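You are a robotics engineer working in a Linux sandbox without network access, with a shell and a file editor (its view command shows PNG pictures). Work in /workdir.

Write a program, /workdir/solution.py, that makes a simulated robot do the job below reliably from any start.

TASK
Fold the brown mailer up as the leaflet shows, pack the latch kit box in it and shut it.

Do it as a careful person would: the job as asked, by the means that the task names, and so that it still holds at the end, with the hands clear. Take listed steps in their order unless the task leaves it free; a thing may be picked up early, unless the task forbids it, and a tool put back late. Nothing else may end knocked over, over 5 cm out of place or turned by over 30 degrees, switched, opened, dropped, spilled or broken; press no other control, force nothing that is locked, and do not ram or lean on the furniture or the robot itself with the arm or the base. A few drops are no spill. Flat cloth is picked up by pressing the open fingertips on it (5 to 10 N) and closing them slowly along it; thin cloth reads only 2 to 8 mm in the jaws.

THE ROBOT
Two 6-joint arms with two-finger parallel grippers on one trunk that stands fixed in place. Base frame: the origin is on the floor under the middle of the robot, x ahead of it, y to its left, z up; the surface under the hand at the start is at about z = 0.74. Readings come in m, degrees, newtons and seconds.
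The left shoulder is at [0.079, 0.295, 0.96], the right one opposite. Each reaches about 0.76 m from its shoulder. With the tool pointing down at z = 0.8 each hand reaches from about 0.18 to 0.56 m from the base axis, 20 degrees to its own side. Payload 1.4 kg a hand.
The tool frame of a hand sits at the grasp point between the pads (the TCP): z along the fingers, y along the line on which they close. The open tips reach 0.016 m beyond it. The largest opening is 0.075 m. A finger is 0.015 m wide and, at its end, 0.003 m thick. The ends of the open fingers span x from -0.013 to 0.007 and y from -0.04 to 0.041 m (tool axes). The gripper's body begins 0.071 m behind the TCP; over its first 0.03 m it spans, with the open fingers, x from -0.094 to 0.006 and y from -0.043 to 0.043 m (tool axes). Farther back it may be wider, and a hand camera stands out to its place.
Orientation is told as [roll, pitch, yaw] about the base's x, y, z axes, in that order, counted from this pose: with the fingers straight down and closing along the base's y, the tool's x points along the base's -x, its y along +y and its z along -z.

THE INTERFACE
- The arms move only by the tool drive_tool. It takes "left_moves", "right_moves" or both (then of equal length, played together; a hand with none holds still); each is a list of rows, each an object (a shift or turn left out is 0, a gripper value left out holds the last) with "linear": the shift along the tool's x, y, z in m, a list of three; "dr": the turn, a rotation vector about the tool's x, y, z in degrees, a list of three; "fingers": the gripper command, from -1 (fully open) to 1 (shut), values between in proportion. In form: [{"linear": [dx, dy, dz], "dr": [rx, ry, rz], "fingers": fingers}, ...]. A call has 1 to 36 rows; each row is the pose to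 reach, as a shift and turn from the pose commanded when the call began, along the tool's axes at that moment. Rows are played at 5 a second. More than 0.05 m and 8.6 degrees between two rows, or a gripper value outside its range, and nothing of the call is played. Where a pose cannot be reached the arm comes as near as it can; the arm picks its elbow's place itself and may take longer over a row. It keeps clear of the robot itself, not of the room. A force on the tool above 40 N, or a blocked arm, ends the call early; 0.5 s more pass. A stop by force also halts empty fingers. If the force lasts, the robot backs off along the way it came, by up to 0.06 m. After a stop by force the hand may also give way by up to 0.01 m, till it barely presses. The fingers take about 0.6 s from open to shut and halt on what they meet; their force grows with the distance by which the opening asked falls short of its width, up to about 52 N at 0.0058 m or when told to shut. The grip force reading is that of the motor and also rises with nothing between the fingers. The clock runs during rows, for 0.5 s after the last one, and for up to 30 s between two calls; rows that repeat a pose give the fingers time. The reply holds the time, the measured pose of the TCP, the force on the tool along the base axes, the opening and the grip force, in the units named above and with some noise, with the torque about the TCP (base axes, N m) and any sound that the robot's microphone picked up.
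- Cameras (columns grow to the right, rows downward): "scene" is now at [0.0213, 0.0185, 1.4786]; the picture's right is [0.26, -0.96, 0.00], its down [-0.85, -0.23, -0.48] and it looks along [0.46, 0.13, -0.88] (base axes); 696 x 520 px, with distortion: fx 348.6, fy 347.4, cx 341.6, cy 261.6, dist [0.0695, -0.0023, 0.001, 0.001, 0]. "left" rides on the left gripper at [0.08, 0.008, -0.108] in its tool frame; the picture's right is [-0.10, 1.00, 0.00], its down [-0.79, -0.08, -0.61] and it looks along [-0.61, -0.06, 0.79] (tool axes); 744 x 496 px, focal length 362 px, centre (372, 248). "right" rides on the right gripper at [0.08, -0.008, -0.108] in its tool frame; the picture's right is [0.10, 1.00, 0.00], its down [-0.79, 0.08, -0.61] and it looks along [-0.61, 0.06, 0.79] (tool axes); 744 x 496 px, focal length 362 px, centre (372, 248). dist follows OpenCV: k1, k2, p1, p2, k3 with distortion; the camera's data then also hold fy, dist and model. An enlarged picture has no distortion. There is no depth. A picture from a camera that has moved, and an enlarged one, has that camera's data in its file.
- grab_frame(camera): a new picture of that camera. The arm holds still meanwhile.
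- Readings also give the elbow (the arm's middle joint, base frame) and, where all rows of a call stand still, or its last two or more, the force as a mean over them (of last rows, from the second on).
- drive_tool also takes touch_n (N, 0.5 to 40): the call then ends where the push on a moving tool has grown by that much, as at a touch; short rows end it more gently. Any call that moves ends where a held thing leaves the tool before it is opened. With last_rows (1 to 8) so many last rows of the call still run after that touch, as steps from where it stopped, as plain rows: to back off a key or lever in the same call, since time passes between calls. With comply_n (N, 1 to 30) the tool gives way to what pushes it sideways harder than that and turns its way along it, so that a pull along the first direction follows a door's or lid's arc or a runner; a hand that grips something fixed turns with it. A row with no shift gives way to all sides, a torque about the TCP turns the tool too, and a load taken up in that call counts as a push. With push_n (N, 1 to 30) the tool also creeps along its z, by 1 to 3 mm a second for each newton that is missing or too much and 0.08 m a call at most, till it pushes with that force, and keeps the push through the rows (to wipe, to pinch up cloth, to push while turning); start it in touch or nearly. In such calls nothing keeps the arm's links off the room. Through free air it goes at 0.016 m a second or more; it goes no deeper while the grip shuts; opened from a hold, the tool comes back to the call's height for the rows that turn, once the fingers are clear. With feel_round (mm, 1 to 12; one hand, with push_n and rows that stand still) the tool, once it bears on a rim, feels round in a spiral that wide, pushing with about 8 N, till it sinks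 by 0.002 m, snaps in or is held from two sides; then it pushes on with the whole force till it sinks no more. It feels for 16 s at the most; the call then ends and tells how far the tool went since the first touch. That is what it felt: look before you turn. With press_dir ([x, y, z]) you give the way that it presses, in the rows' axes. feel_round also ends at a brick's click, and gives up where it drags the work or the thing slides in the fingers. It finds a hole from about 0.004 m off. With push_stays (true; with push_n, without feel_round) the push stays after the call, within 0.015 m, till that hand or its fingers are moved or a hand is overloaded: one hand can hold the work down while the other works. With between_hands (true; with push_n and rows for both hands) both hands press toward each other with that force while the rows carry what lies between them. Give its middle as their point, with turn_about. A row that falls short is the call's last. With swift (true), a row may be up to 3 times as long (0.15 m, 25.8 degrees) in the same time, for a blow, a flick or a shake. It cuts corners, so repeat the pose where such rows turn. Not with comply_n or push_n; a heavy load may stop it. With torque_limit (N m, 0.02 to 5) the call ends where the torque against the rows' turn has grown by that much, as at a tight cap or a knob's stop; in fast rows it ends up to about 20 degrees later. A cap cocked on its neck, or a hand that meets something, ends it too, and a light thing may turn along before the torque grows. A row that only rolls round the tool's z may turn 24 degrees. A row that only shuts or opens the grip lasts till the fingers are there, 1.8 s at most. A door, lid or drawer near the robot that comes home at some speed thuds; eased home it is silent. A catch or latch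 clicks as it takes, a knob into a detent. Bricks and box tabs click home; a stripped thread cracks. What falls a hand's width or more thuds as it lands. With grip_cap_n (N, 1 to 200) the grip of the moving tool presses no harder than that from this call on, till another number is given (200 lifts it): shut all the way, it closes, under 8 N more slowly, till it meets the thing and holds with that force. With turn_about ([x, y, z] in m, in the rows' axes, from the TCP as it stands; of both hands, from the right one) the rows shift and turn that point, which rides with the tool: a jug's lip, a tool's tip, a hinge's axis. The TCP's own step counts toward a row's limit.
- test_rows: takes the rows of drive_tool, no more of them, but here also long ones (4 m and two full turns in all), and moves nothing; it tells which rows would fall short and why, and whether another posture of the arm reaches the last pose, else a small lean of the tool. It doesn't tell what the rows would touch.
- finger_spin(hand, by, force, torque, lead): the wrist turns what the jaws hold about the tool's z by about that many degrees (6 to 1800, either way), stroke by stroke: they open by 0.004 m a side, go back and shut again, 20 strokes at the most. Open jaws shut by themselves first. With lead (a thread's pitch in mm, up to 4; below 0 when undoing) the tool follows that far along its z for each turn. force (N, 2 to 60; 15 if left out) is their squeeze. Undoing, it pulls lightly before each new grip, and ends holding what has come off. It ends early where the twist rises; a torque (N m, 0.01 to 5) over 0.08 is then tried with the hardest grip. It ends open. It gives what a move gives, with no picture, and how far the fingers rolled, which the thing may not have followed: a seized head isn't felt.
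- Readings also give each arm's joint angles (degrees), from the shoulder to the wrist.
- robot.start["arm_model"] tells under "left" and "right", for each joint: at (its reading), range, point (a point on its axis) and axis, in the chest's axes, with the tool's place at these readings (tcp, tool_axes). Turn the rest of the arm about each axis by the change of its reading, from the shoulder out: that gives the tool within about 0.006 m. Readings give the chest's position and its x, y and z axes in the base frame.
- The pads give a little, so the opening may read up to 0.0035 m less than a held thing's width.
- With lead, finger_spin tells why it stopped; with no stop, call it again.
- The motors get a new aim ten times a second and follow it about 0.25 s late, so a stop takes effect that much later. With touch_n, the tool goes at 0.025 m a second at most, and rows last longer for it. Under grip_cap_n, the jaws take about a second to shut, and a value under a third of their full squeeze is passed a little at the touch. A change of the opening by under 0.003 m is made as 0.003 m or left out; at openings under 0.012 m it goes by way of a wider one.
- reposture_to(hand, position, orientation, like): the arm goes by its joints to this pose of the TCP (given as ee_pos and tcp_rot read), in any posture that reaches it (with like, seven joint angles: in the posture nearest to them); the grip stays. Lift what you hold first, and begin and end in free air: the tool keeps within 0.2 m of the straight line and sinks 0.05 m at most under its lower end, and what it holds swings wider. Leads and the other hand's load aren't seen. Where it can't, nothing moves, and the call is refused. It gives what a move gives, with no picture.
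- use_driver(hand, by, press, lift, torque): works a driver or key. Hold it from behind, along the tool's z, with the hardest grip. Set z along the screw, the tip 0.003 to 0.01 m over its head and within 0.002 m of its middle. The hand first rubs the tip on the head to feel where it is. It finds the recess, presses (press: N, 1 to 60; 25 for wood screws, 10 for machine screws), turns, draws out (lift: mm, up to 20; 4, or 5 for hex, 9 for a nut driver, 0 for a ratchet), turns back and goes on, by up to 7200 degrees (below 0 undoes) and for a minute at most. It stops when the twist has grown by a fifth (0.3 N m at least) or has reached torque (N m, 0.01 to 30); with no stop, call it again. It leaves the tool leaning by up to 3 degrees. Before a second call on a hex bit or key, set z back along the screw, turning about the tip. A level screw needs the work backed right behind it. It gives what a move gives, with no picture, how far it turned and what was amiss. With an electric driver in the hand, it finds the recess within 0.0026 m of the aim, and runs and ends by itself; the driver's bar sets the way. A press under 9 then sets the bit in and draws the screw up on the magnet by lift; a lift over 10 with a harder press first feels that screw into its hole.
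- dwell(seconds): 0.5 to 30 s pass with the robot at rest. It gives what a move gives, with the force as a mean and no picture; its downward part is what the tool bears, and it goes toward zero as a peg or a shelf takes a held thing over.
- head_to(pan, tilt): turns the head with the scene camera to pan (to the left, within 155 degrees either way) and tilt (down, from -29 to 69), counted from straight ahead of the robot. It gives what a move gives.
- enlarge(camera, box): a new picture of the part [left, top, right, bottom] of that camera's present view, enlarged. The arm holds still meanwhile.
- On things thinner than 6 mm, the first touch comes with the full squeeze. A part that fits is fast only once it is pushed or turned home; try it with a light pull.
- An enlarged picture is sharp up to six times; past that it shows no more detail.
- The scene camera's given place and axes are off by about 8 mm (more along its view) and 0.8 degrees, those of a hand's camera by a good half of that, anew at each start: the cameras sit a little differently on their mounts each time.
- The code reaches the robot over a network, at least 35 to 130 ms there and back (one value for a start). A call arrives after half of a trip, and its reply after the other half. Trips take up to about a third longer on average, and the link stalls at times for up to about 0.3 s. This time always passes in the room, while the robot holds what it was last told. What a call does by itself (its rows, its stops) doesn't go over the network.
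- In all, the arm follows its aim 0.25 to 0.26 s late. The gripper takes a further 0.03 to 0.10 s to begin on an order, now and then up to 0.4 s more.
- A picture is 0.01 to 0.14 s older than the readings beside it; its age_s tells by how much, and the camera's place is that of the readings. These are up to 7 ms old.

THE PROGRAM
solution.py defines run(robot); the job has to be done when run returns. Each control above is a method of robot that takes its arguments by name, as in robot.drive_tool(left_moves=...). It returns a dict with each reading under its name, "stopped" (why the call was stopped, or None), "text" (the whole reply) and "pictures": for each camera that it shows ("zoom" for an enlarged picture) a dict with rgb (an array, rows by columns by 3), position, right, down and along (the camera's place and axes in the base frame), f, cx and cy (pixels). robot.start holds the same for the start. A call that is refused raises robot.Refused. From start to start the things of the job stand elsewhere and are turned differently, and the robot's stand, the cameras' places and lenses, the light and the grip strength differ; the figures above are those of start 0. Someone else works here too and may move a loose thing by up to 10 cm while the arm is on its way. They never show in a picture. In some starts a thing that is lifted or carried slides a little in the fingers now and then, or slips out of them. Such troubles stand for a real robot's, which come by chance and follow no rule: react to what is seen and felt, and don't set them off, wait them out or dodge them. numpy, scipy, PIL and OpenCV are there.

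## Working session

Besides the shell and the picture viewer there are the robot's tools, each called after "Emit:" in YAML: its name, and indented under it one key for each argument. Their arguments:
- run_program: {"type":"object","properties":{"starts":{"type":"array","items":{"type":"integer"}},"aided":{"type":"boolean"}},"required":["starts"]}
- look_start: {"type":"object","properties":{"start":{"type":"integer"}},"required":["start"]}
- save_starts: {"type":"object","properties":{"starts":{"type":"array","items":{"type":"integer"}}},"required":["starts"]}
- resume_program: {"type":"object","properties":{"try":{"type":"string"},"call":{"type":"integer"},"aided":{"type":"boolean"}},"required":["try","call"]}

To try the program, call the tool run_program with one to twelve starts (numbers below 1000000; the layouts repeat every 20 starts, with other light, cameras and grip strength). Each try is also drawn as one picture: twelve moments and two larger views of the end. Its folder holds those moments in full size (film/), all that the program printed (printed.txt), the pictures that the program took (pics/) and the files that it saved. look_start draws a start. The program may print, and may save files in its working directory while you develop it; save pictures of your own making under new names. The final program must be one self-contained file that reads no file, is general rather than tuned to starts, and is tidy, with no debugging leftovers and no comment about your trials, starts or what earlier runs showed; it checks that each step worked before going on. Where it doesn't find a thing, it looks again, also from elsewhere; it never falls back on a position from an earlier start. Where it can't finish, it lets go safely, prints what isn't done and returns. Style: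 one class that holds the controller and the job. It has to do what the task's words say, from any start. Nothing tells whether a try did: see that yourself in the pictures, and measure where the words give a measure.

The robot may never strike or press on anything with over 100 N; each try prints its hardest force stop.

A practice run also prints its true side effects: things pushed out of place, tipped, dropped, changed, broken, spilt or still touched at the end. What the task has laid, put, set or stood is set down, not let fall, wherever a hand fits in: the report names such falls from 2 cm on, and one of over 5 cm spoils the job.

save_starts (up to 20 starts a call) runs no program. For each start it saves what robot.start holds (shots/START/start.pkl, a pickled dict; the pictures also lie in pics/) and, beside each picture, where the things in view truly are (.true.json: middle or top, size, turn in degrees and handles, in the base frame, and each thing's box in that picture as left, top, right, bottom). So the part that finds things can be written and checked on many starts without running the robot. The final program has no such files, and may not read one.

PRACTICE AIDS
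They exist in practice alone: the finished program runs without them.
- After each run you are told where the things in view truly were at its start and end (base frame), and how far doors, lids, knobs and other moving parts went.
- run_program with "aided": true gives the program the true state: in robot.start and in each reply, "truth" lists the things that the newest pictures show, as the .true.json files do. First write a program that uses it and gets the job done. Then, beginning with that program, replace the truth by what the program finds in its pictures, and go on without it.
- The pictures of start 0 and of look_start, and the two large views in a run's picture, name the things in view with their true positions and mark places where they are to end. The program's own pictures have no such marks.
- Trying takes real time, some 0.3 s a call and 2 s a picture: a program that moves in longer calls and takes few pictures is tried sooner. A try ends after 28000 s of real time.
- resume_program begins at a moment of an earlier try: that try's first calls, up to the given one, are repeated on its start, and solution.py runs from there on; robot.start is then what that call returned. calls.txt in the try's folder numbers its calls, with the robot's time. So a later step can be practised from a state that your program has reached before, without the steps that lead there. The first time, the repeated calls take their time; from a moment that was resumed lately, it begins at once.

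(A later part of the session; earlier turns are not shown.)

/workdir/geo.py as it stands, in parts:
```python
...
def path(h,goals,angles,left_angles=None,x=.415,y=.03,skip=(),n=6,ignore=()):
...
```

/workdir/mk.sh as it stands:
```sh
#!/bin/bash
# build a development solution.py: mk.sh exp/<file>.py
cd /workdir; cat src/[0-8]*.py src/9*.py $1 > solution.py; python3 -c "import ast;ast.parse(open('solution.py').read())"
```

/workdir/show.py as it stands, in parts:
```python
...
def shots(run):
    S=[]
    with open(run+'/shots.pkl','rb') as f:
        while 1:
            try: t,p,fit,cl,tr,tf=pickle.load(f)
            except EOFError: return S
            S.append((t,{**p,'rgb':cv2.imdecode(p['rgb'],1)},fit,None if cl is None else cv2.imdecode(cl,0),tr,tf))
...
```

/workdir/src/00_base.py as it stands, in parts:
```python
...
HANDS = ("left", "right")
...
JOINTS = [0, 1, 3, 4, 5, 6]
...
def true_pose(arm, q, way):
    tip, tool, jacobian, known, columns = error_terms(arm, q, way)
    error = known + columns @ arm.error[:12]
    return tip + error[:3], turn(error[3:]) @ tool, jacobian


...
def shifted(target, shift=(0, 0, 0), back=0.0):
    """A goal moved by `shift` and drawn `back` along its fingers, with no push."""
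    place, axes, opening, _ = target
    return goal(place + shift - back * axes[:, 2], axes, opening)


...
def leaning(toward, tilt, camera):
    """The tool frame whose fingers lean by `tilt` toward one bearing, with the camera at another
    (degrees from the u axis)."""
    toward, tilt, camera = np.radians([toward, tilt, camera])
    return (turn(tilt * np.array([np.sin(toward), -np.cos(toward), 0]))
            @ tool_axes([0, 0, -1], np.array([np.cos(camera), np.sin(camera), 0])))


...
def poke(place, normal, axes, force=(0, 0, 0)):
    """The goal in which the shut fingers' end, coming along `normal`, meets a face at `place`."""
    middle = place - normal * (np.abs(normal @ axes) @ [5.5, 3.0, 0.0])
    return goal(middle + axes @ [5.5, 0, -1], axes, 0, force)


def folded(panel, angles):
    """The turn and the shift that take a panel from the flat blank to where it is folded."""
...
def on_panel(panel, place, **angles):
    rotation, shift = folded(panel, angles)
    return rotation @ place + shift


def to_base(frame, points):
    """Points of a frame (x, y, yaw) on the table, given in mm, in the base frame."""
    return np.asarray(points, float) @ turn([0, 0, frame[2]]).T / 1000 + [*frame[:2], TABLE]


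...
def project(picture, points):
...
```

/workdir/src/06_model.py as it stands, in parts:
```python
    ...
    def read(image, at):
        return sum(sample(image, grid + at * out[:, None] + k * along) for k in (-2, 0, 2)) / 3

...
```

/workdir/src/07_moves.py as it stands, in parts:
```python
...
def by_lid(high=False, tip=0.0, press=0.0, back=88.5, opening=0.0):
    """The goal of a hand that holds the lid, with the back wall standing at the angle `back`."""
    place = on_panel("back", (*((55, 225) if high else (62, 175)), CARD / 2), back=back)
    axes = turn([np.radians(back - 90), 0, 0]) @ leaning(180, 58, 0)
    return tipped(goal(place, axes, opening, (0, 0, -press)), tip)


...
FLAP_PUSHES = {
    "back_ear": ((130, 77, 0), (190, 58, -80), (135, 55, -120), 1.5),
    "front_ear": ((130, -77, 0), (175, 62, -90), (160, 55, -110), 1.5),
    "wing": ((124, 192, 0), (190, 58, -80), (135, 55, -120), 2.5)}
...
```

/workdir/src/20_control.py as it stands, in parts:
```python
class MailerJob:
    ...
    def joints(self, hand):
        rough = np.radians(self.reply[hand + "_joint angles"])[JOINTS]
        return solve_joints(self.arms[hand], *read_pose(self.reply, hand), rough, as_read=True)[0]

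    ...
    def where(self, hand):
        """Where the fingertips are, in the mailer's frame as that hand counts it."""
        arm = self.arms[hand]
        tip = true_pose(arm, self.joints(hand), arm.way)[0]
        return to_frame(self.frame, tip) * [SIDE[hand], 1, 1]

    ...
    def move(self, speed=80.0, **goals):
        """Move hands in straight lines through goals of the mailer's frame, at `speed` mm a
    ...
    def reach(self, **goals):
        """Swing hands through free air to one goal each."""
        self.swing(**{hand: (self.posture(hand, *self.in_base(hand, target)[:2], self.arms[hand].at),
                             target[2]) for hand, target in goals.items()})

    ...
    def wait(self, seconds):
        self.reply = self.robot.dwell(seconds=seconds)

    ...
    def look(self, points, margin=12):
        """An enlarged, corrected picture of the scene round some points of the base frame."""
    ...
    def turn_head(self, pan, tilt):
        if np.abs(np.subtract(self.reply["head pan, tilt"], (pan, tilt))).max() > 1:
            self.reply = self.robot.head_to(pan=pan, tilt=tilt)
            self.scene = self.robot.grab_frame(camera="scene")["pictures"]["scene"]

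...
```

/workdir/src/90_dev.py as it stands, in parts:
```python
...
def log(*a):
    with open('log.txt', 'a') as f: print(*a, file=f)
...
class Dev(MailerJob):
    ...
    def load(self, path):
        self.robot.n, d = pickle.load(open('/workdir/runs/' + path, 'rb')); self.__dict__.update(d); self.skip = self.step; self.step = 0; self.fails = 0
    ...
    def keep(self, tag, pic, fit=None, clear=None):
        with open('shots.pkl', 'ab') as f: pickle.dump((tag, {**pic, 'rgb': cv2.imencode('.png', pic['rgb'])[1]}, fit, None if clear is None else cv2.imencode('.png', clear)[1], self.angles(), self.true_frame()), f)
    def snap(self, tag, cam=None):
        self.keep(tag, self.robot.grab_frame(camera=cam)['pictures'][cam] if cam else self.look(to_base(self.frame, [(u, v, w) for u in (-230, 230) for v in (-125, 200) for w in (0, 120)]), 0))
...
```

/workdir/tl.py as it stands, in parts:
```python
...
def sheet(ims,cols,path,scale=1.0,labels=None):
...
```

View /workdir/v/a.png

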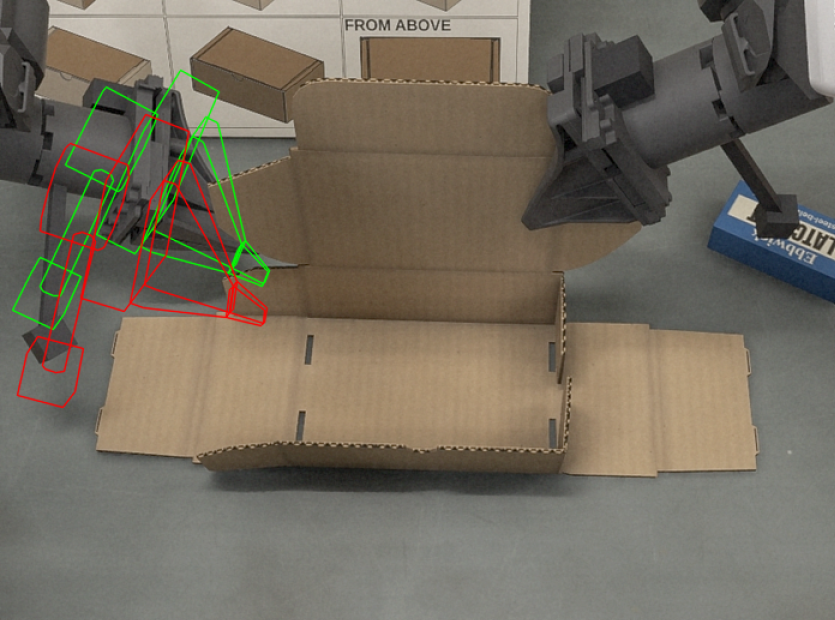

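```bash
cd /workdir; cat > exp/t5.py <<'E'
def experiment(j):
    d=pickle.load(open('/workdir/runs/080_start8/cp_7.pkl','rb'))[1]
    for h in HANDS: j.arms[h].error=d['arms'][h].error
    j.scene_error=d['scene_error']; j.turn_head(0,60)
    j.frame=np.array([.4176,.0282,np.radians(-91.9)]); a=j.arms['left']; hand='left'
    flap='back_ear'; place, first, last, force = FLAP_PUSHES[flap]; stand={'front':80,'back':87}
    def at(angle, push=1.0):
        angles = {**stand, flap: angle}
        face = folded(flap, angles)[0]
        axes = leaning(*(np.array(first) + np.subtract(last, first) * max(angle, 0) / 142))
        return poke(on_panel(flap, place, **angles), face[:, 2], axes, force * push * face[:, 2]), face
    def rep(t):
        log(t,'sent',np.degrees(a.sent),'read',np.array(j.reply['left_joint angles'])[JOINTS],'solved',np.degrees(j.joints(hand)),j.where(hand),(a.command[0]-j.reply['left_ee_pos'])*1000,j.reply['clock']); j.snap(t)
    start = at(-24, 0)[0]
    j.reach(left=shifted(by_lid(opening=70),back=100)); rep('lid')
    j.reach(**{hand: shifted(start, (60, 0, 50))}); rep('reach')
    j.move(**{hand: [shifted(start, (25, 0, 5)), start]}); rep('start')
    for A in (-4.5,15),(30,45),(60,75):
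        try: j.move(50,left=[at(x)[0] for x in A])
        except Setback as e: log(j.reply['text'][:700])
        rep(str(A))
E
./mk.sh exp/t5.py
```

```text
(no output)
```

Emit:
run_program:
  starts: [8]
  aided: true

```text
start 8: the program ran to its end; ended at 16 s after 14 calls; force stops 0; side effects: none; picture: runs/081_start8/film.png
truly, at the start (base frame, m): brown mailer middle [0.363, 0.203, 0.741], turned -103.0 degrees; latch kit box middle [0.403, -0.169, 0.754], turned -32.0 degrees; brown mailer inside top [0.367, 0.202, 0.743], turned -103.0 degrees; brown mailer right inner wall middle [0.32, 0.013, 0.741], turned to 0.0 degrees (shut 90.0, open 0.0); brown mailer front wall middle [0.275, 0.222, 0.741], turned to 0.0 degrees (shut 90.0, open 0.0); brown mailer left front ear middle [0.301, 0.336, 0.741], turned to -0.0 degrees (shut 90.0, open 0.0); brown mailer right wall top middle [0.328, 0.047, 0.741], turned to 0.0 degrees (shut 90.0, open 0.0); brown mailer left outer wall middle [0.39, 0.325, 0.741], turned to -0.0 degrees (shut 90.0, open 0.0); brown mailer right outer wall middle [0.336, 0.081, 0.741], turned to -0.0 degrees (shut 90.0, open 0.0); brown mailer right front ear middle [0.25, 0.109, 0.741], turned to -0.0 degrees (shut 90.0, open 0.0); brown mailer left wall top middle [0.398, 0.359, 0.741], turned to 0.0 degrees (shut 90.0, open 0.0); brown mailer left inner wall middle [0.406, 0.392, 0.741], turned to 0.0 degrees (shut 90.0, open 0.0); brown mailer right back ear middle [0.424, 0.07, 0.741], turned to 0.0 degrees (shut 90.0, open 0.0); brown mailer left back ear middle [0.476, 0.296, 0.741], turned to 0.0 degrees (shut 90.0, open 0.0); brown mailer back wall middle [0.451, 0.183, 0.741], turned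 to -0.0 degrees (shut 90.0, open 0.0); brown mailer right lid wing middle [0.516, 0.06, 0.741], turned to 0.0 degrees (shut 90.0, open 0.0)
truly, at the end (base frame, m): brown mailer middle [0.359, 0.2, 0.742], turned -103.0 degrees; latch kit box middle [0.403, -0.169, 0.754], turned -32.0 degrees; brown mailer inside top [0.363, 0.199, 0.743], turned -103.0 degrees; brown mailer back wall middle [0.447, 0.178, 0.742], turned to -0.0 degrees (shut 90.0, open 0.0); brown mailer lid middle [0.534, 0.158, 0.741], turned to 0.0 degrees (shut 90.0, open 0.0); brown mailer right back ear middle [0.419, 0.066, 0.742], turned to 0.0 degrees (shut 90.0, open 0.0); brown mailer right lid wing middle [0.51, 0.055, 0.742], turned to 0.1 degrees (shut 90.0, open 0.0); brown mailer right outer wall middle [0.33, 0.078, 0.742], turned to 0.0 degrees (shut 90.0, open 0.0); brown mailer left back ear middle [0.473, 0.292, 0.742], turned to 0.0 degrees (shut 90.0, open 0.0); brown mailer left lid wing middle [0.559, 0.26, 0.742], turned to 0.1 degrees (shut 90.0, open 0.0); brown mailer tuck flap middle [0.617, 0.138, 0.742], turned to 0.0 degrees (shut 90.0, open 0.0); brown mailer right wall top middle [0.322, 0.044, 0.742], turned to -0.0 degrees (shut 90.0, open 0.0); brown mailer right inner wall middle [0.314, 0.011, 0.742], turned to -0.0 degrees (shut 90.0, open 0.0); brown mailer left outer wall middle [0.388, 0.321, 0.742], turned to -0.0 degrees (shut 90.0, open 0.0); brown mailer front wall middle [0.272, 0.221, 0.742], turned to 0.0 degrees (shut 90.0, open 0.0); brown mailer right front ear middle [0.245, 0.107, 0.742], turned to 0.0 degrees (shut 90.0, open 0.0)
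truly, parts that move: brown mailer right inner wall turns from 90 (shut) to 0 (open) degrees: 0 at the start, 0 to 0 on the way, -0 at the end; brown mailer front wall turns from 90 (shut) to 0 (open) degrees: 0 at the start, 0 to 0 on the way, 0 at the end; brown mailer left front ear turns from 90 (shut) to 0 (open) degrees: -0 at the start, -0 to -0 on the way, -0 at the end; brown mailer right wall top turns from 90 (shut) to 0 (open) degrees: 0 at the start, 0 to 0 on the way, -0 at the end; brown mailer left outer wall turns from 90 (shut) to 0 (open) degrees: -0 at the start, -0 to -0 on the way, -0 at the end; brown mailer right outer wall turns from 90 (shut) to 0 (open) degrees: -0 at the start, -0 to -0 on the way, 0 at the end; brown mailer right front ear turns from 90 (shut) to 0 (open) degrees: -0 at the start, -0 to -0 on the way, 0 at the end; brown mailer left wall top turns from 90 (shut) to 0 (open) degrees: 0 at the start, 0 to 0 on the way, 0 at the end
DONE
```

```bash
cd /workdir; cat runs/081_start8/log.txt | cut -c1-250; python3 show.py 81/2:6
```

```text
lid sent [  0.   40.9  71.   67.4  32.3 -90.6] read [  0.4  39.9  71.9  66.8  33.  -90. ] solved [  0.4  39.9  71.9  66.8  33.  -90. ] [145.2  65.2 170.1] [ 2.3  1.4 -1.7] 5.4
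reach sent [ -6.8  80.5  30.   86.8  32.7 -26.8] read [ -6.5  79.   30.6  71.8  33.2 -27.3] solved [ -6.5  79.3  30.   72.3  33.2 -27.5] [192.5 115.9  53.6] [-46.  -4.   9.] 8.8
start sent [  1.6  85.4  30.   72.8  33.7 -13.5] read [  1.4  84.7  32.5  68.8  33.4 -14. ] solved [  1.3  84.8  32.2  69.1  33.4 -14.1] [126.3  83.8   8.9] [-5.3 -1.9  6.2] 10.9
(-4.5, 15) sent [-0.  69.2 62.4 55.1 32.9 -9.6] read [  0.3  71.1  61.2  56.3  33.7 -10. ] solved [  0.2  71.1  61.1  56.4  33.7 -10.1] [128.8  40.3  14.1] [ 4.7  0.2 10.7] 12.3
   STOPPED call 11 stopped in row 4 (left hand): the arm was blocked; the commanded pose is now the measured  ['stops so far: 1']
clock: 14.3
left_ee_pos: [0.4763, 0.1553, 0.7778]
left_tcp_rot: [-57.9, -6.5, 4.1]
left_ft_force: [1.9, 0.0, 0.4]
left_torque: [0.04, 0.02, -0.04]
left_opening: 0.0
left_grasp_force: 39.4
left_joint angles: [0.3, 54.8, 0.0, 91.1, 20.8, 32.9, 8.0]
left_elbow: [0.2961, 0.299, 1.1121]
right_ee_pos: [0.2717, -0.0136, 0.9532]
right_tcp_rot: [0.8, 0.2, 0.3]
right_ft_force: [-0.1, 0.2, 0.3]
right_torque: [-0.01, 0.01, 0.0]
right_opening: 0.075
right_grasp_force: 0.0
right_joint angles: [48.0, 24.6, 0.0, 80.7, 74.2, 89.3, 47.7]
right_elbow: [0.147, -0.204, 1.1999]
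left joints allow a turn about the tool's z of: [130.0, -110.0]
chest position: [-0.0, -0.0001, 0.96]
chest axes: [[1.0, 0.0, 0.0], [0.0,
(30, 45) sent [ 0.2 54.9 91.  20.9 32.8  7.9] read [ 0.3 54.8 91.1 20.8 32.9  8. ] solved [ 0.2 54.9 91.  20.9 32.8  7.9] [120.1  35.7  25.6] [0. 0. 0.] 14.3
(60, 75) sent [  3.   44.6 115.1 -11.7  38.   28.7] read [  2.9  45.4 115.8 -11.2  37.4  28.6] solved [  2.9  45.4 115.7 -11.2  37.4  28.6] [100.6   4.2  19.1] [ 8.4 -0.4  6.7] 15.8
[end]  | -169 -64 y-11.6 | l:101 4 19 F(-0 0 -2) o0 r:58 -169 194 F(-0 -0 -0) o75
```

View /workdir/v/a.png

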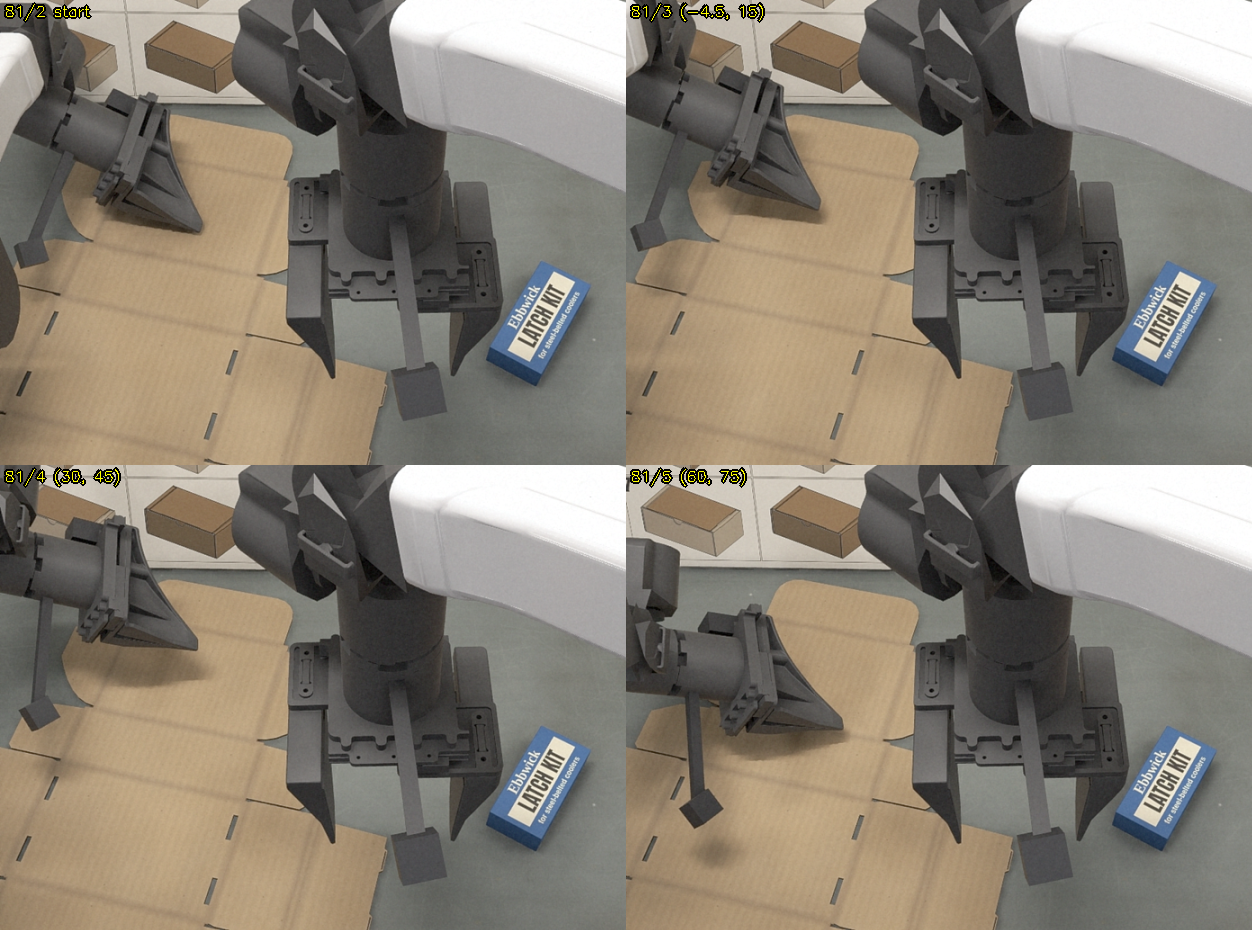

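```bash
cd /workdir; cat > /tmp/k.py <<'E'
import sys; sys.path.insert(0,'/workdir')
from show import *
S=shots('runs/081_start8'); fr=np.array([.4176,.0282,np.radians(-91.9)])
ims=[]
for s,p in zip(S,[(145.2,65.2,170.1),(192.5,115.9,53.6),(126.3,83.8,8.9),(128.8,40.3,14.1),(120.1,35.7,25.6),(100.6,4.2,19.1)]):
    px=project(s[1],to_base(fr,np.array(p)*[-1,1,1])); im=np.ascontiguousarray(gam(s[1]['rgb'],.75)); cv2.circle(im,tuple(px.astype(int)),5,(255,0,0),2); ims.append(im[:400,:350]); print(s[1].get('age_s'),px)
sheet(ims,3,'v/a.png',1,[s[0] for s in S])
E
OMP_NUM_THREADS=1 python3 /tmp/k.py; cat runs/081_start8/times.txt
```

```text
0.018 [161.2 129.1]
0.044 [142.4 173.2]
0.032 [222.4 235.9]
0.041 [212.7 274.2]
0.018 [220.2 271.7]
0.047 [240.2 308.5]
1 head_to 0.00 1.23 1.10 73706.9 0
2 grab_frame 0.00 1.61 -1.00 73708.5 0
3 drive_tool 0.01 3.29 5.40 73711.8 17
4 enlarge 0.00 1.43 -1.00 73713.2 0
5 drive_tool 0.03 3.97 8.80 73717.2 13
6 enlarge 0.00 1.84 -1.00 73719.1 0
7 drive_tool 0.02 2.33 10.90 73721.4 7
8 enlarge 0.00 1.42 -1.00 73722.9 0
9 drive_tool 0.02 1.79 12.30 73724.7 4
10 enlarge 0.00 1.36 -1.00 73726.0 0
11 drive_tool 0.02 1.90 14.30 73727.9 4
12 enlarge 0.00 2.02 -1.00 73730.0 0
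13 drive_tool 0.02 1.16 15.80 73731.1 4
14 enlarge 0.00 1.39 -1.00 73732.5 0
```

View /workdir/v/a.png

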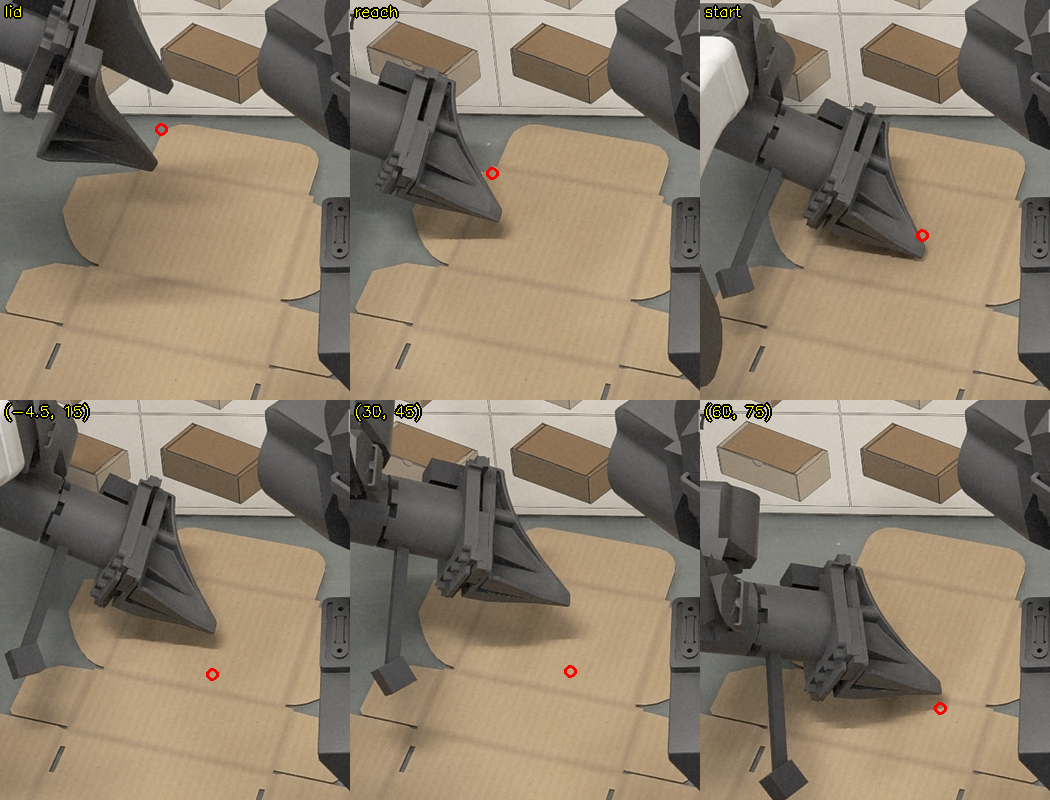

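```bash
cd /workdir; python3 - <<'E'
s=open('exp/t5.py').read()
s=s.replace("; j.snap(t)","""
        P=[j.robot.grab_frame(camera='left')['pictures']['left'] for _ in range(10)]
        log('   ',*[((p['position']-P[-1]['position'])*1000).round().astype(int) for p in P])
        for _ in range(2): j.wait(.5); log('   ',np.array(j.reply['left_joint angles'])[JOINTS],j.where(hand),j.reply['clock'])""")
open('exp/t6.py','w').write(s.replace("log(j.reply['text'][:700])","pass"))
E
./mk.sh exp/t6.py
```

```text
(no output)
```

Emit:
run_program:
  starts: [8]

```text
start 8: the program ran to its end; ended at 32 s after 80 calls; force stops 0; side effects: none; picture: runs/082_start8/film.png
truly, at the start (base frame, m): brown mailer middle [0.363, 0.203, 0.741], turned -103.0 degrees; latch kit box middle [0.403, -0.169, 0.754], turned -32.0 degrees; brown mailer inside top [0.367, 0.202, 0.743], turned -103.0 degrees; brown mailer right inner wall middle [0.32, 0.013, 0.741], turned to 0.0 degrees (shut 90.0, open 0.0); brown mailer front wall middle [0.275, 0.222, 0.741], turned to 0.0 degrees (shut 90.0, open 0.0); brown mailer left front ear middle [0.301, 0.336, 0.741], turned to -0.0 degrees (shut 90.0, open 0.0); brown mailer right wall top middle [0.328, 0.047, 0.741], turned to 0.0 degrees (shut 90.0, open 0.0); brown mailer left outer wall middle [0.39, 0.325, 0.741], turned to -0.0 degrees (shut 90.0, open 0.0); brown mailer right outer wall middle [0.336, 0.081, 0.741], turned to -0.0 degrees (shut 90.0, open 0.0); brown mailer right front ear middle [0.25, 0.109, 0.741], turned to -0.0 degrees (shut 90.0, open 0.0); brown mailer left wall top middle [0.398, 0.359, 0.741], turned to 0.0 degrees (shut 90.0, open 0.0); brown mailer left inner wall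 middle [0.406, 0.392, 0.741], turned to 0.0 degrees (shut 90.0, open 0.0); brown mailer right back ear middle [0.424, 0.07, 0.741], turned to 0.0 degrees (shut 90.0, open 0.0); brown mailer left back ear middle [0.476, 0.296, 0.741], turned to 0.0 degrees (shut 90.0, open 0.0); brown mailer back wall middle [0.451, 0.183, 0.741], turned to -0.0 degrees (shut 90.0, open 0.0); brown mailer right lid wing middle [0.516, 0.06, 0.741], turned to 0.0 degrees (shut 90.0, open 0.0)
truly, at the end (base frame, m): brown mailer middle [0.359, 0.197, 0.741], turned -104.0 degrees; latch kit box middle [0.403, -0.169, 0.754], turned -32.0 degrees; brown mailer inside top [0.363, 0.197, 0.743], turned -104.0 degrees; brown mailer back wall middle [0.447, 0.176, 0.741], turned to 0.0 degrees (shut 90.0, open 0.0); brown mailer lid middle [0.534, 0.155, 0.741], turned to -0.0 degrees (shut 90.0, open 0.0); brown mailer right back ear middle [0.418, 0.064, 0.742], turned to 0.0 degrees (shut 90.0, open 0.0); brown mailer right lid wing middle [0.509, 0.053, 0.742], turned to 0.1 degrees (shut 90.0, open 0.0); brown mailer right outer wall middle [0.33, 0.076, 0.742], turned to 0.0 degrees (shut 90.0, open 0.0); brown mailer left back ear middle [0.473, 0.289, 0.742], turned to 0.1 degrees (shut 90.0, open 0.0); brown mailer left lid wing middle [0.559, 0.258, 0.742], turned to 0.1 degrees (shut 90.0, open 0.0); brown mailer tuck flap middle [0.616, 0.135, 0.742], turned to 0.3 degrees (shut 90.0, open 0.0); brown mailer right wall top middle [0.322, 0.042, 0.742], turned to -0.0 degrees (shut 90.0, open 0.0); brown mailer left outer wall middle [0.388, 0.319, 0.741], turned to -0.0 degrees (shut 90.0, open 0.0); brown mailer right inner wall middle [0.313, 0.009, 0.742], turned to -0.0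 degrees (shut 90.0, open 0.0); brown mailer front wall middle [0.271, 0.219, 0.741], turned to 0.0 degrees (shut 90.0, open 0.0); brown mailer right front ear middle [0.245, 0.106, 0.742], turned to 0.0 degrees (shut 90.0, open 0.0)
truly, parts that move: brown mailer right inner wall turns from 90 (shut) to 0 (open) degrees: 0 at the start, 0 to 0 on the way, -0 at the end; brown mailer front wall turns from 90 (shut) to 0 (open) degrees: 0 at the start, 0 to 0 on the way, 0 at the end; brown mailer left front ear turns from 90 (shut) to 0 (open) degrees: -0 at the start, -0 to -0 on the way, -0 at the end; brown mailer right wall top turns from 90 (shut) to 0 (open) degrees: 0 at the start, 0 to 0 on the way, -0 at the end; brown mailer left outer wall turns from 90 (shut) to 0 (open) degrees: -0 at the start, -0 to -0 on the way, -0 at the end; brown mailer right outer wall turns from 90 (shut) to 0 (open) degrees: -0 at the start, -0 to -0 on the way, 0 at the end; brown mailer right front ear turns from 90 (shut) to 0 (open) degrees: -0 at the start, -0 to -0 on the way, 0 at the end; brown mailer left wall top turns from 90 (shut) to 0 (open) degrees: 0 at the start, 0 to 0 on the way, 0 at the end
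DONE
```

```bash
cd /workdir; cat runs/082_start8/log.txt | cut -c1-250
```

```text
lid sent [  0.   40.9  71.   67.4  32.3 -90.6] read [  0.5  40.   71.7  67.2  33.1 -90.3] solved [  0.5  40.   71.7  67.2  33.1 -90.2] [145.2  64.5 170.2] [ 3.   1.4 -1.7] 5.2
    [0 0 0] [0 0 0] [0 0 0] [0 0 0] [0 0 0] [0 0 0] [0 0 0] [0 0 0] [0 0 0] [0 0 0]
    [  0.5  40.   71.7  67.2  33.1 -90.2] [145.3  64.5 170.2] 7.1
    [  0.4  40.   71.7  67.2  33.1 -90.2] [145.4  64.6 170.2] 8.1
reach sent [ -6.8  80.5  30.   86.8  32.7 -26.8] read [ -6.5  78.3  32.8  72.8  33.1 -26.9] solved [ -6.6  78.6  32.1  73.3  33.  -27.1] [191.2 106.9  53.9] [-37.   -3.2   9.7] 11.4
    [2 0 2] [1 0 1] [0 0 0] [0 0 0] [0 0 0] [0 0 0] [0 0 0] [0 0 0] [0 0 0] [0 0 0]
    [ -6.5  78.8  32.7  72.7  33.1 -26.9] [190.9 106.3  50.3] 13.3
    [ -6.5  78.8  32.7  72.7  33.1 -26.9] [190.9 106.3  50.4] 14.4
start sent [  1.6  85.4  30.   72.8  33.7 -13.5] read [  1.4  85.7  32.4  69.1  32.5 -13.5] solved [  1.4  85.7  32.4  69.1  32.5 -13.5] [123.9  80.1   4.6] [-1.3  0.2 11.1] 16.4
    [0 0 0] [0 0 0] [0 0 0] [0 0 0] [0 0 0] [0 0 0] [0 0 0] [0 0 0] [0 0 0] [0 0 0]
    [  1.4  85.9  32.   69.3  32.7 -13.6] [124.   80.3   4.2] 18.2
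    [  1.4  85.9  32.   69.3  32.7 -13.6] [124.   80.3   4.3] 19.3
(-4.5, 15) sent [-0.  69.2 62.4 55.1 32.9 -9.6] read [  0.3  70.8  61.2  56.5  33.7 -10.3] solved [  0.2  70.8  61.1  56.6  33.7 -10.4] [128.7  40.4  16. ] [4.6 0.3 8.8] 20.7
    [0 0 1] [-1  0 -1] [-2  0 -3] [-3  0 -4] [-3  0 -4] [-3  0 -3] [-3  0 -3] [-2  0 -2] [-2  0 -1] [0 0 0]
    [  0.3  71.2  61.1  56.2  33.7 -10.3] [128.9  40.6  13.1] 22.5
    [  0.3  71.2  61.5  56.2  33.7 -10.3] [128.7  38.5  12.3] 23.6
(30, 45) sent [ 0.6 53.8 93.8 20.2 33.4  8.8] read [ 0.3 54.8 93.3 20.8 33.   8.3] solved [ 0.4 54.8 93.3 20.7 33.   8.4] [119.9  22.7  19.6] [ 1.6 -1.   4.6] 25.0
    [0 0 0] [0 0 0] [0 0 0] [0 0 0] [0 0 0] [0 0 0] [0 0 0] [0 0 0] [0 0 0] [0 0 0]
    [ 0.4 54.8 93.3 20.8 33.   8.3] [119.8  22.5  19.5] 26.8
    [ 0.4 54.8 93.3 20.8 33.   8.3] [119.8  22.5  19.6] 27.9
(60, 75) sent [  3.   44.6 115.1 -11.7  38.   28.7] read [  2.8  45.7 115.  -11.8  37.4  28.5] solved [  2.7  45.7 115.  -11.7  37.3  28.4] [101.6   9.9  19.7] [ 2.9 -1.2  5.8] 29.4
    [0 0 0] [0 0 0] [0 0 0] [0 0 0] [0 0 0] [0 0 0] [0 0 0] [0 0 0] [0 0 0] [0 0 0]
    [  2.8  45.7 115.1 -11.8  37.4  28.5] [101.7   9.8  19.5] 31.3
    [  2.8  45.7 115.1 -11.8  37.4  28.5] [101.7   9.7  19.6] 32.3
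[end]  |  | l:102 10 20 F(0 1 -1) o0 r:58 -169 194 F(1 -0 0) o75
```

```bash
cd /workdir; cat > /tmp/k.py <<'E'
import sys; sys.path.insert(0,'/workdir')
from vt import *
fs=sorted(glob.glob('runs/082_start8/pics/*_left.png'))[1:]; print(len(fs))
for k in range(0,len(fs),10):
    I=[cv2.imread(f,0).astype(np.float32)[:170] for f in fs[k:k+10]]
    print(k,[tuple(np.round(cv2.phaseCorrelate(I[-1],i)[0]).astype(int).tolist()) for i in I[:-1]],[round(float(np.abs(i-I[-1]).mean()),1) for i in I[:-1]])
sheet([cv2.imread(fs[i])[...,::-1] for i in (10,13,19,30,33,39)],3,'v/a.png',.55,list('abcdef'))
E
OMP_NUM_THREADS=1 python3 /tmp/k.py
```

```text
60
0 [(0, 0), (0, 0), (0, 0), (0, 0), (0, 0), (0, 0), (0, 0), (0, 0), (0, 0)] [5.6, 6.9, 2.5, 8.0, 12.3, 15.4, 4.3, 2.5, 10.3]
10 [(0, 0), (0, 0), (0, 0), (0, 0), (0, 0), (0, 1), (0, 1), (0, 1), (0, 0)] [16.8, 21.8, 21.6, 18.3, 24.5, 17.4, 16.8, 15.8, 14.9]
20 [(1, 0), (0, 0), (0, 0), (0, 0), (0, 0), (0, 0), (0, 0), (0, 0), (0, 0)] [4.9, 12.8, 3.1, 3.7, 3.8, 6.4, 4.6, 12.4, 6.8]
30 [(-4, 1), (0, 0), (0, -2), (0, -2), (0, -2), (-4, 4), (-3, 2), (-2, 1), (-1, 1)] [8.6, 8.8, 13.7, 10.3, 11.3, 9.4, 8.2, 8.5, 5.3]
40 [(0, 0), (0, 0), (0, 0), (0, 0), (0, 0), (0, 0), (0, 0), (0, 0), (0, 0)] [17.3, 6.1, 9.3, 10.9, 4.2, 12.7, 5.9, 12.1, 13.3]
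50 [(0, 0), (0, 0), (0, 0), (0, 0), (0, 0), (0, 0), (0, 0), (0, 0), (0, 0)] [9.7, 4.1, 9.6, 11.5, 2.4, 15.7, 3.9, 8.6, 5.5]
```

View /workdir/v/a.png

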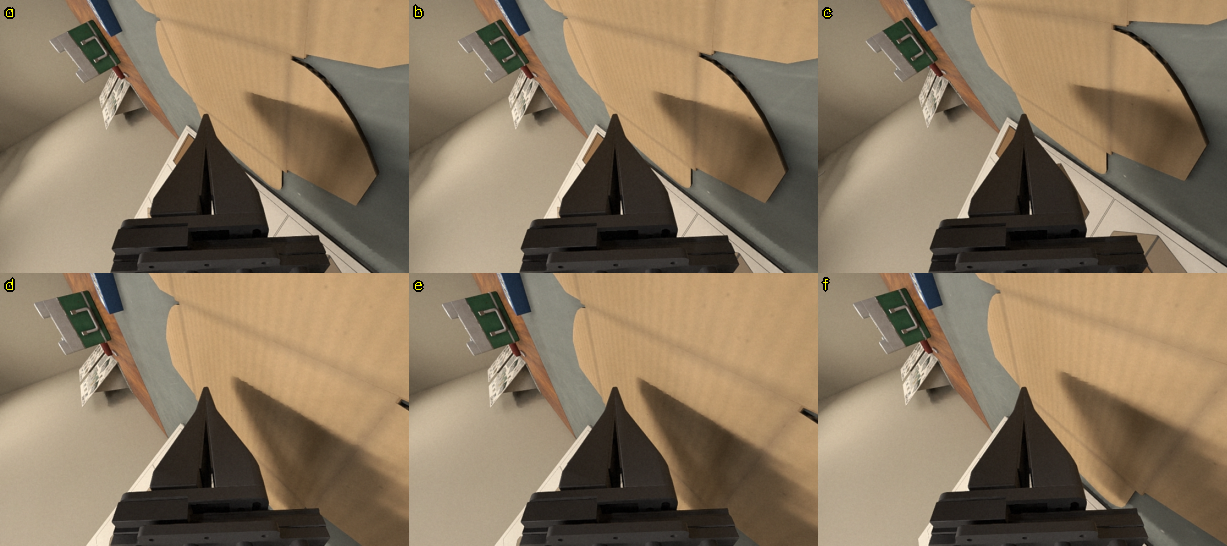

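```bash
cd /workdir; cat > /tmp/k.py <<'E'
import sys; sys.path.insert(0,'/workdir')
from vt import *
fs=sorted(glob.glob('runs/082_start8/pics/*_left.png'))[1:]
sift=cv2.SIFT_create(contrastThreshold=.02); mask=np.zeros((496,744),np.uint8); mask[:260,:290]=1
def feat(f): return sift.detectAndCompute(cv2.imread(f,0),mask)
for k in range(0,len(fs),10):
    F=[feat(f) for f in fs[k:k+10]]; out=[]
    for kp,d in F:
        m=[a for a,b in cv2.BFMatcher().knnMatch(d,F[-1][1],2) if a.distance<.75*b.distance]
        A=cv2.estimateAffinePartial2D(np.float32([kp[x.queryIdx].pt for x in m]),np.float32([F[-1][0][x.trainIdx].pt for x in m]))[0]
        out.append(np.degrees(np.arctan2(A[1,0],A[0,0])))
    print(k,np.array(out))
E
OMP_NUM_THREADS=1 python3 /tmp/k.py; cat runs/082_start8/calls.txt | sed -n 15,32p | tr '\n' ';'
```

```text
0 [-0. -0. -0. -0. -0. -0.  0. -0. -0.  0.]
10 [-3.1 -3.  -2.8 -2.6 -2.1 -1.8 -1.3 -0.8 -0.4  0. ]
20 [-0.   0.   0.   0.1  0.   0.1  0.  -0.   0.   0. ]
30 [-2.6 -2.7 -2.8 -2.7 -2.8 -2.1 -1.5 -1.1 -0.5  0. ]
40 [-0.   0.  -0.   0.  -0.   0.  -0.   0.1 -0.   0. ]
50 [-0.1 -0.  -0.1  0.1 -0.2  0.1 -0.  -0.  -0.  -0. ]
15 8.1 s dwell;16 11.4 s drive_tool;17 11.5 s grab_frame;18 11.6 s grab_frame;19 11.7 s grab_frame;20 11.7 s grab_frame;21 11.8 s grab_frame;22 11.9 s grab_frame;23 12.0 s grab_frame;24 12.1 s grab_frame;25 12.1 s grab_frame;26 12.2 s grab_frame;27 13.3 s dwell;28 14.4 s dwell;29 16.4 s drive_tool;30 16.4 s grab_frame;31 16.5 s grab_frame;32 16.6 s grab_frame;
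```

```bash
cd /workdir; python3 - <<'E'
s=open('exp/t5.py').read()
s=s[:s.index("    def rep(t)")]+'''
    def rep(t,n=5):
        log(t,'sent',np.degrees(a.sent),[l for l in j.reply['text'].split('\\n') if not l.startswith(('right','chest','head','left_ee','left_tcp','left_open','left_grasp'))])
        for k in range(n):
            log('  ',np.array(j.reply['left_joint angles'])[JOINTS],j.where(hand),j.reply['left_ft_force'],j.reply['left_torque'],j.reply['clock'])
            p=j.look(to_base(j.frame,[(-240,0,0),(-90,150,120)]),0); px=project(p,true_pose(a,j.joints(hand),a.way)[0]); p['rgb']=np.ascontiguousarray(p['rgb']); cv2.circle(p['rgb'],tuple(px.astype(int)),6,(255,0,0),2); j.keep(t+str(k),p)
            j.wait(.5)
    start = at(-24, 0)[0]
    j.reach(left=shifted(by_lid(opening=70),back=100))
    j.reach(**{hand: shifted(start, (60, 0, 50))}); rep('reach',8)
    j.move(**{hand: [shifted(at(15)[0],(0,0,40))]}); rep('15',4)
    j.move(**{hand: [shifted(at(45)[0],(0,0,40))]}); rep('45',4)
'''
open('exp/t7.py','w').write(s)
E
./mk.sh exp/t7.py
```

```text
(no output)
```

Emit:
run_program:
  starts: [8]

```text
start 8: the program ran to its end; ended at 30 s after 38 calls; force stops 0; side effects: none; picture: runs/083_start8/film.png
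truly, at the start (base frame, m): brown mailer middle [0.363, 0.203, 0.741], turned -103.0 degrees; latch kit box middle [0.403, -0.169, 0.754], turned -32.0 degrees; brown mailer inside top [0.367, 0.202, 0.743], turned -103.0 degrees; brown mailer right inner wall middle [0.32, 0.013, 0.741], turned to 0.0 degrees (shut 90.0, open 0.0); brown mailer front wall middle [0.275, 0.222, 0.741], turned to 0.0 degrees (shut 90.0, open 0.0); brown mailer left front ear middle [0.301, 0.336, 0.741], turned to -0.0 degrees (shut 90.0, open 0.0); brown mailer right wall top middle [0.328, 0.047, 0.741], turned to 0.0 degrees (shut 90.0, open 0.0); brown mailer left outer wall middle [0.39, 0.325, 0.741], turned to -0.0 degrees (shut 90.0, open 0.0); brown mailer right outer wall middle [0.336, 0.081, 0.741], turned to -0.0 degrees (shut 90.0, open 0.0); brown mailer right front ear middle [0.25, 0.109, 0.741], turned to -0.0 degrees (shut 90.0, open 0.0); brown mailer left wall top middle [0.398, 0.359, 0.741], turned to 0.0 degrees (shut 90.0, open 0.0); brown mailer left inner wall middle [0.406, 0.392, 0.741], turned to 0.0 degrees (shut 90.0, open 0.0); brown mailer right back ear middle [0.424, 0.07, 0.741], turned to 0.0 degrees (shut 90.0, open 0.0); brown mailer left back ear middle [0.476, 0.296, 0.741], turned to 0.0 degrees (shut 90.0, open 0.0); brown mailer back wall middle [0.451, 0.183, 0.741], turned to -0.0 degrees (shut 90.0, open 0.0); brown mailer right lid wing middle [0.516, 0.06, 0.741], turned to 0.0 degrees (shut 90.0, open 0.0)
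truly, at the end (base frame, m): brown mailer middle [0.363, 0.203, 0.741], turned -103.0 degrees; latch kit box middle [0.403, -0.169, 0.754], turned -32.0 degrees; brown mailer inside top [0.367, 0.202, 0.743], turned -103.0 degrees; brown mailer back wall middle [0.451, 0.183, 0.741], turned to -0.0 degrees (shut 90.0, open 0.0); brown mailer lid middle [0.538, 0.163, 0.741], turned to -0.0 degrees (shut 90.0, open 0.0); brown mailer right back ear middle [0.424, 0.07, 0.741], turned to 0.0 degrees (shut 90.0, open 0.0); brown mailer right lid wing middle [0.516, 0.06, 0.741], turned to 0.0 degrees (shut 90.0, open 0.0); brown mailer left lid wing middle [0.562, 0.266, 0.741], turned to 0.0 degrees (shut 90.0, open 0.0); brown mailer left back ear middle [0.476, 0.296, 0.741], turned to 0.0 degrees (shut 90.0, open 0.0); brown mailer tuck flap middle [0.621, 0.145, 0.741], turned to -0.0 degrees (shut 90.0, open 0.0); brown mailer right outer wall middle [0.336, 0.081, 0.741], turned to -0.0 degrees (shut 90.0, open 0.0); brown mailer left outer wall middle [0.39, 0.325, 0.741], turned to -0.0 degrees (shut 90.0, open 0.0); brown mailer right wall top middle [0.328, 0.047, 0.741], turned to 0.0 degrees (shut 90.0, open 0.0); brown mailer right inner wall middle [0.32, 0.013, 0.741], turned to 0.0 degrees (shut 90.0, open 0.0); brown mailer front wall middle [0.275, 0.222, 0.741], turned to 0.0 degrees (shut 90.0, open 0.0); brown mailer left wall top middle [0.398, 0.359, 0.741], turned to 0.0 degrees (shut 90.0, open 0.0)
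truly, parts that move: brown mailer right inner wall turns from 90 (shut) to 0 (open) degrees: 0 at the start, 0 to 0 on the way, 0 at the end; brown mailer front wall turns from 90 (shut) to 0 (open) degrees: 0 at the start, 0 to 0 on the way, 0 at the end; brown mailer left front ear turns from 90 (shut) to 0 (open) degrees: -0 at the start, -0 to -0 on the way, -0 at the end; brown mailer right wall top turns from 90 (shut) to 0 (open) degrees: 0 at the start, 0 to 0 on the way, 0 at the end; brown mailer left outer wall turns from 90 (shut) to 0 (open) degrees: -0 at the start, -0 to -0 on the way, -0 at the end; brown mailer right outer wall turns from 90 (shut) to 0 (open) degrees: -0 at the start, -0 to -0 on the way, -0 at the end; brown mailer right front ear turns from 90 (shut) to 0 (open) degrees: -0 at the start, -0 to -0 on the way, -0 at the end; brown mailer left wall top turns from 90 (shut) to 0 (open) degrees: 0 at the start, 0 to 0 on the way, 0 at the end
DONE
```

```bash
cd /workdir; cat runs/083_start8/log.txt | cut -c1-600; python3 show.py 83/0:16
```

```text
reach sent [ -6.8  80.5  30.   86.8  32.7 -26.8] ['clock: 8.5', 'left_ft_force: [-4.1, -1.8, -0.5]', 'left_torque: [0.06, -0.45, -0.01]', 'left_joint angles: [-6.4, 78.4, 0.0, 31.8, 71.8, 33.1, -27.1]', 'left_elbow: [0.3369, 0.3312, 1.0129]', "left joints allow a turn about the tool's z of: [90.0, -150.0]"]
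   [ -6.4  78.4  31.8  71.8  33.1 -27.1] [191.4 113.2  54.6] [-4.1, -1.8, -0.5] [0.06, -0.45, -0.01] 8.5
   [ -6.4  78.7  31.5  71.8  33.1 -27.2] [191.6 113.1  52.9] [-4.8, -2.2, -0.3] [0.07, -0.49, 0.03] 9.7
   [ -6.4  78.7  31.4  71.8  33.1 -27.2] [191.7 113.6  53.3] [-4.7, -3.1, -0.4] [0.07, -0.5, 0.01] 10.8
   [ -6.4  78.8  31.3  71.8  33.1 -27.2] [191.6 113.8  53.2] [-5.3, -2.5, -0.4] [0.09, -0.49, 0.0] 12.0
   [ -6.5  78.8  31.3  71.8  33.1 -27.2] [191.6 113.8  53.2] [-4.0, -2.4, -0.5] [0.06, -0.51, 0.01] 13.2
   [ -6.5  78.8  31.3  71.8  33.1 -27.2] [191.7 113.9  53.1] [-5.1, -2.9, -0.2] [0.07, -0.47, 0.01] 14.3
   [ -6.5  78.8  31.3  71.8  33.1 -27.2] [191.8 113.9  53.1] [-4.7, -1.7, -0.3] [0.06, -0.5, 0.04] 15.5
   [ -6.5  78.8  31.3  71.8  33.1 -27.1] [191.8 114.   53.1] [-5.0, -2.8, -0.8] [0.11, -0.51, 0.03] 16.7
15 sent [ 0.2 64.  62.3 58.4 34.  -9.8] ['clock: 19.2', 'left_ft_force: [4.1, 0.4, -1.1]', 'left_torque: [-0.02, -0.01, -0.01]', 'left_joint angles: [0.1, 65.9, 0.0, 60.5, 60.1, 33.3, -9.7]', 'left_elbow: [0.321, 0.3, 1.0681]', "left joints allow a turn about the tool's z of: [110.0, -130.0]"]
   [ 0.1 65.9 60.5 60.1 33.3 -9.7] [131.7  49.9  57.7] [4.1, 0.4, -1.1] [-0.02, -0.01, -0.01] 19.2
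   [ 0.1 66.3 60.1 59.6 33.3 -9.7] [131.7  51.9  55. ] [3.6, 0.8, -1.2] [-0.03, 0.0, -0.01] 20.4
   [ 0.1 66.3 60.6 59.6 33.3 -9.7] [131.8  50.   53.8] [2.9, 0.8, -1.1] [-0.03, -0.02, -0.05] 21.6
   [ 0.1 66.3 60.6 59.6 33.3 -9.7] [131.7  50.   53.9] [2.9, 1.6, -0.7] [0.01, 0.04, 0.0] 22.7
45 sent [-0.1 47.9 93.5 25.  34.3  8.5] ['clock: 24.9', 'left_ft_force: [0.9, 1.0, -1.3]', 'left_torque: [-0.01, 0.03, -0.03]', 'left_joint angles: [-0.1, 48.7, 0.0, 92.2, 25.4, 33.4, 8.3]', 'left_elbow: [0.2778, 0.2999, 1.1339]', "left joints allow a turn about the tool's z of: [130.0, -110.0]"]
   [-0.1 48.7 92.2 25.4 33.4  8.3] [123.1  34.3  62.9] [0.9, 1.0, -1.3] [-0.01, 0.03, -0.03] 24.9
   [-0.1 48.8 92.5 25.4 33.4  8.3] [123.1  32.4  61.7] [1.6, 0.6, 0.1] [0.03, 0.0, 0.0] 26.1
   [-0.1 48.7 92.5 25.4 33.4  8.3] [123.1  32.4  61.6] [2.3, 0.7, -0.7] [-0.03, 0.0, -0.02] 27.3
   [-0.1 48.7 92.6 25.4 33.4  8.3] [123.1  32.3  61.6] [1.9, 0.8, 0.1] [-0.04, -0.02, -0.04] 28.5
[end]  |  | l:123 32 62 F(1 0 0) o0 r:58 -169 194 F(-1 -1 -0) o75
```

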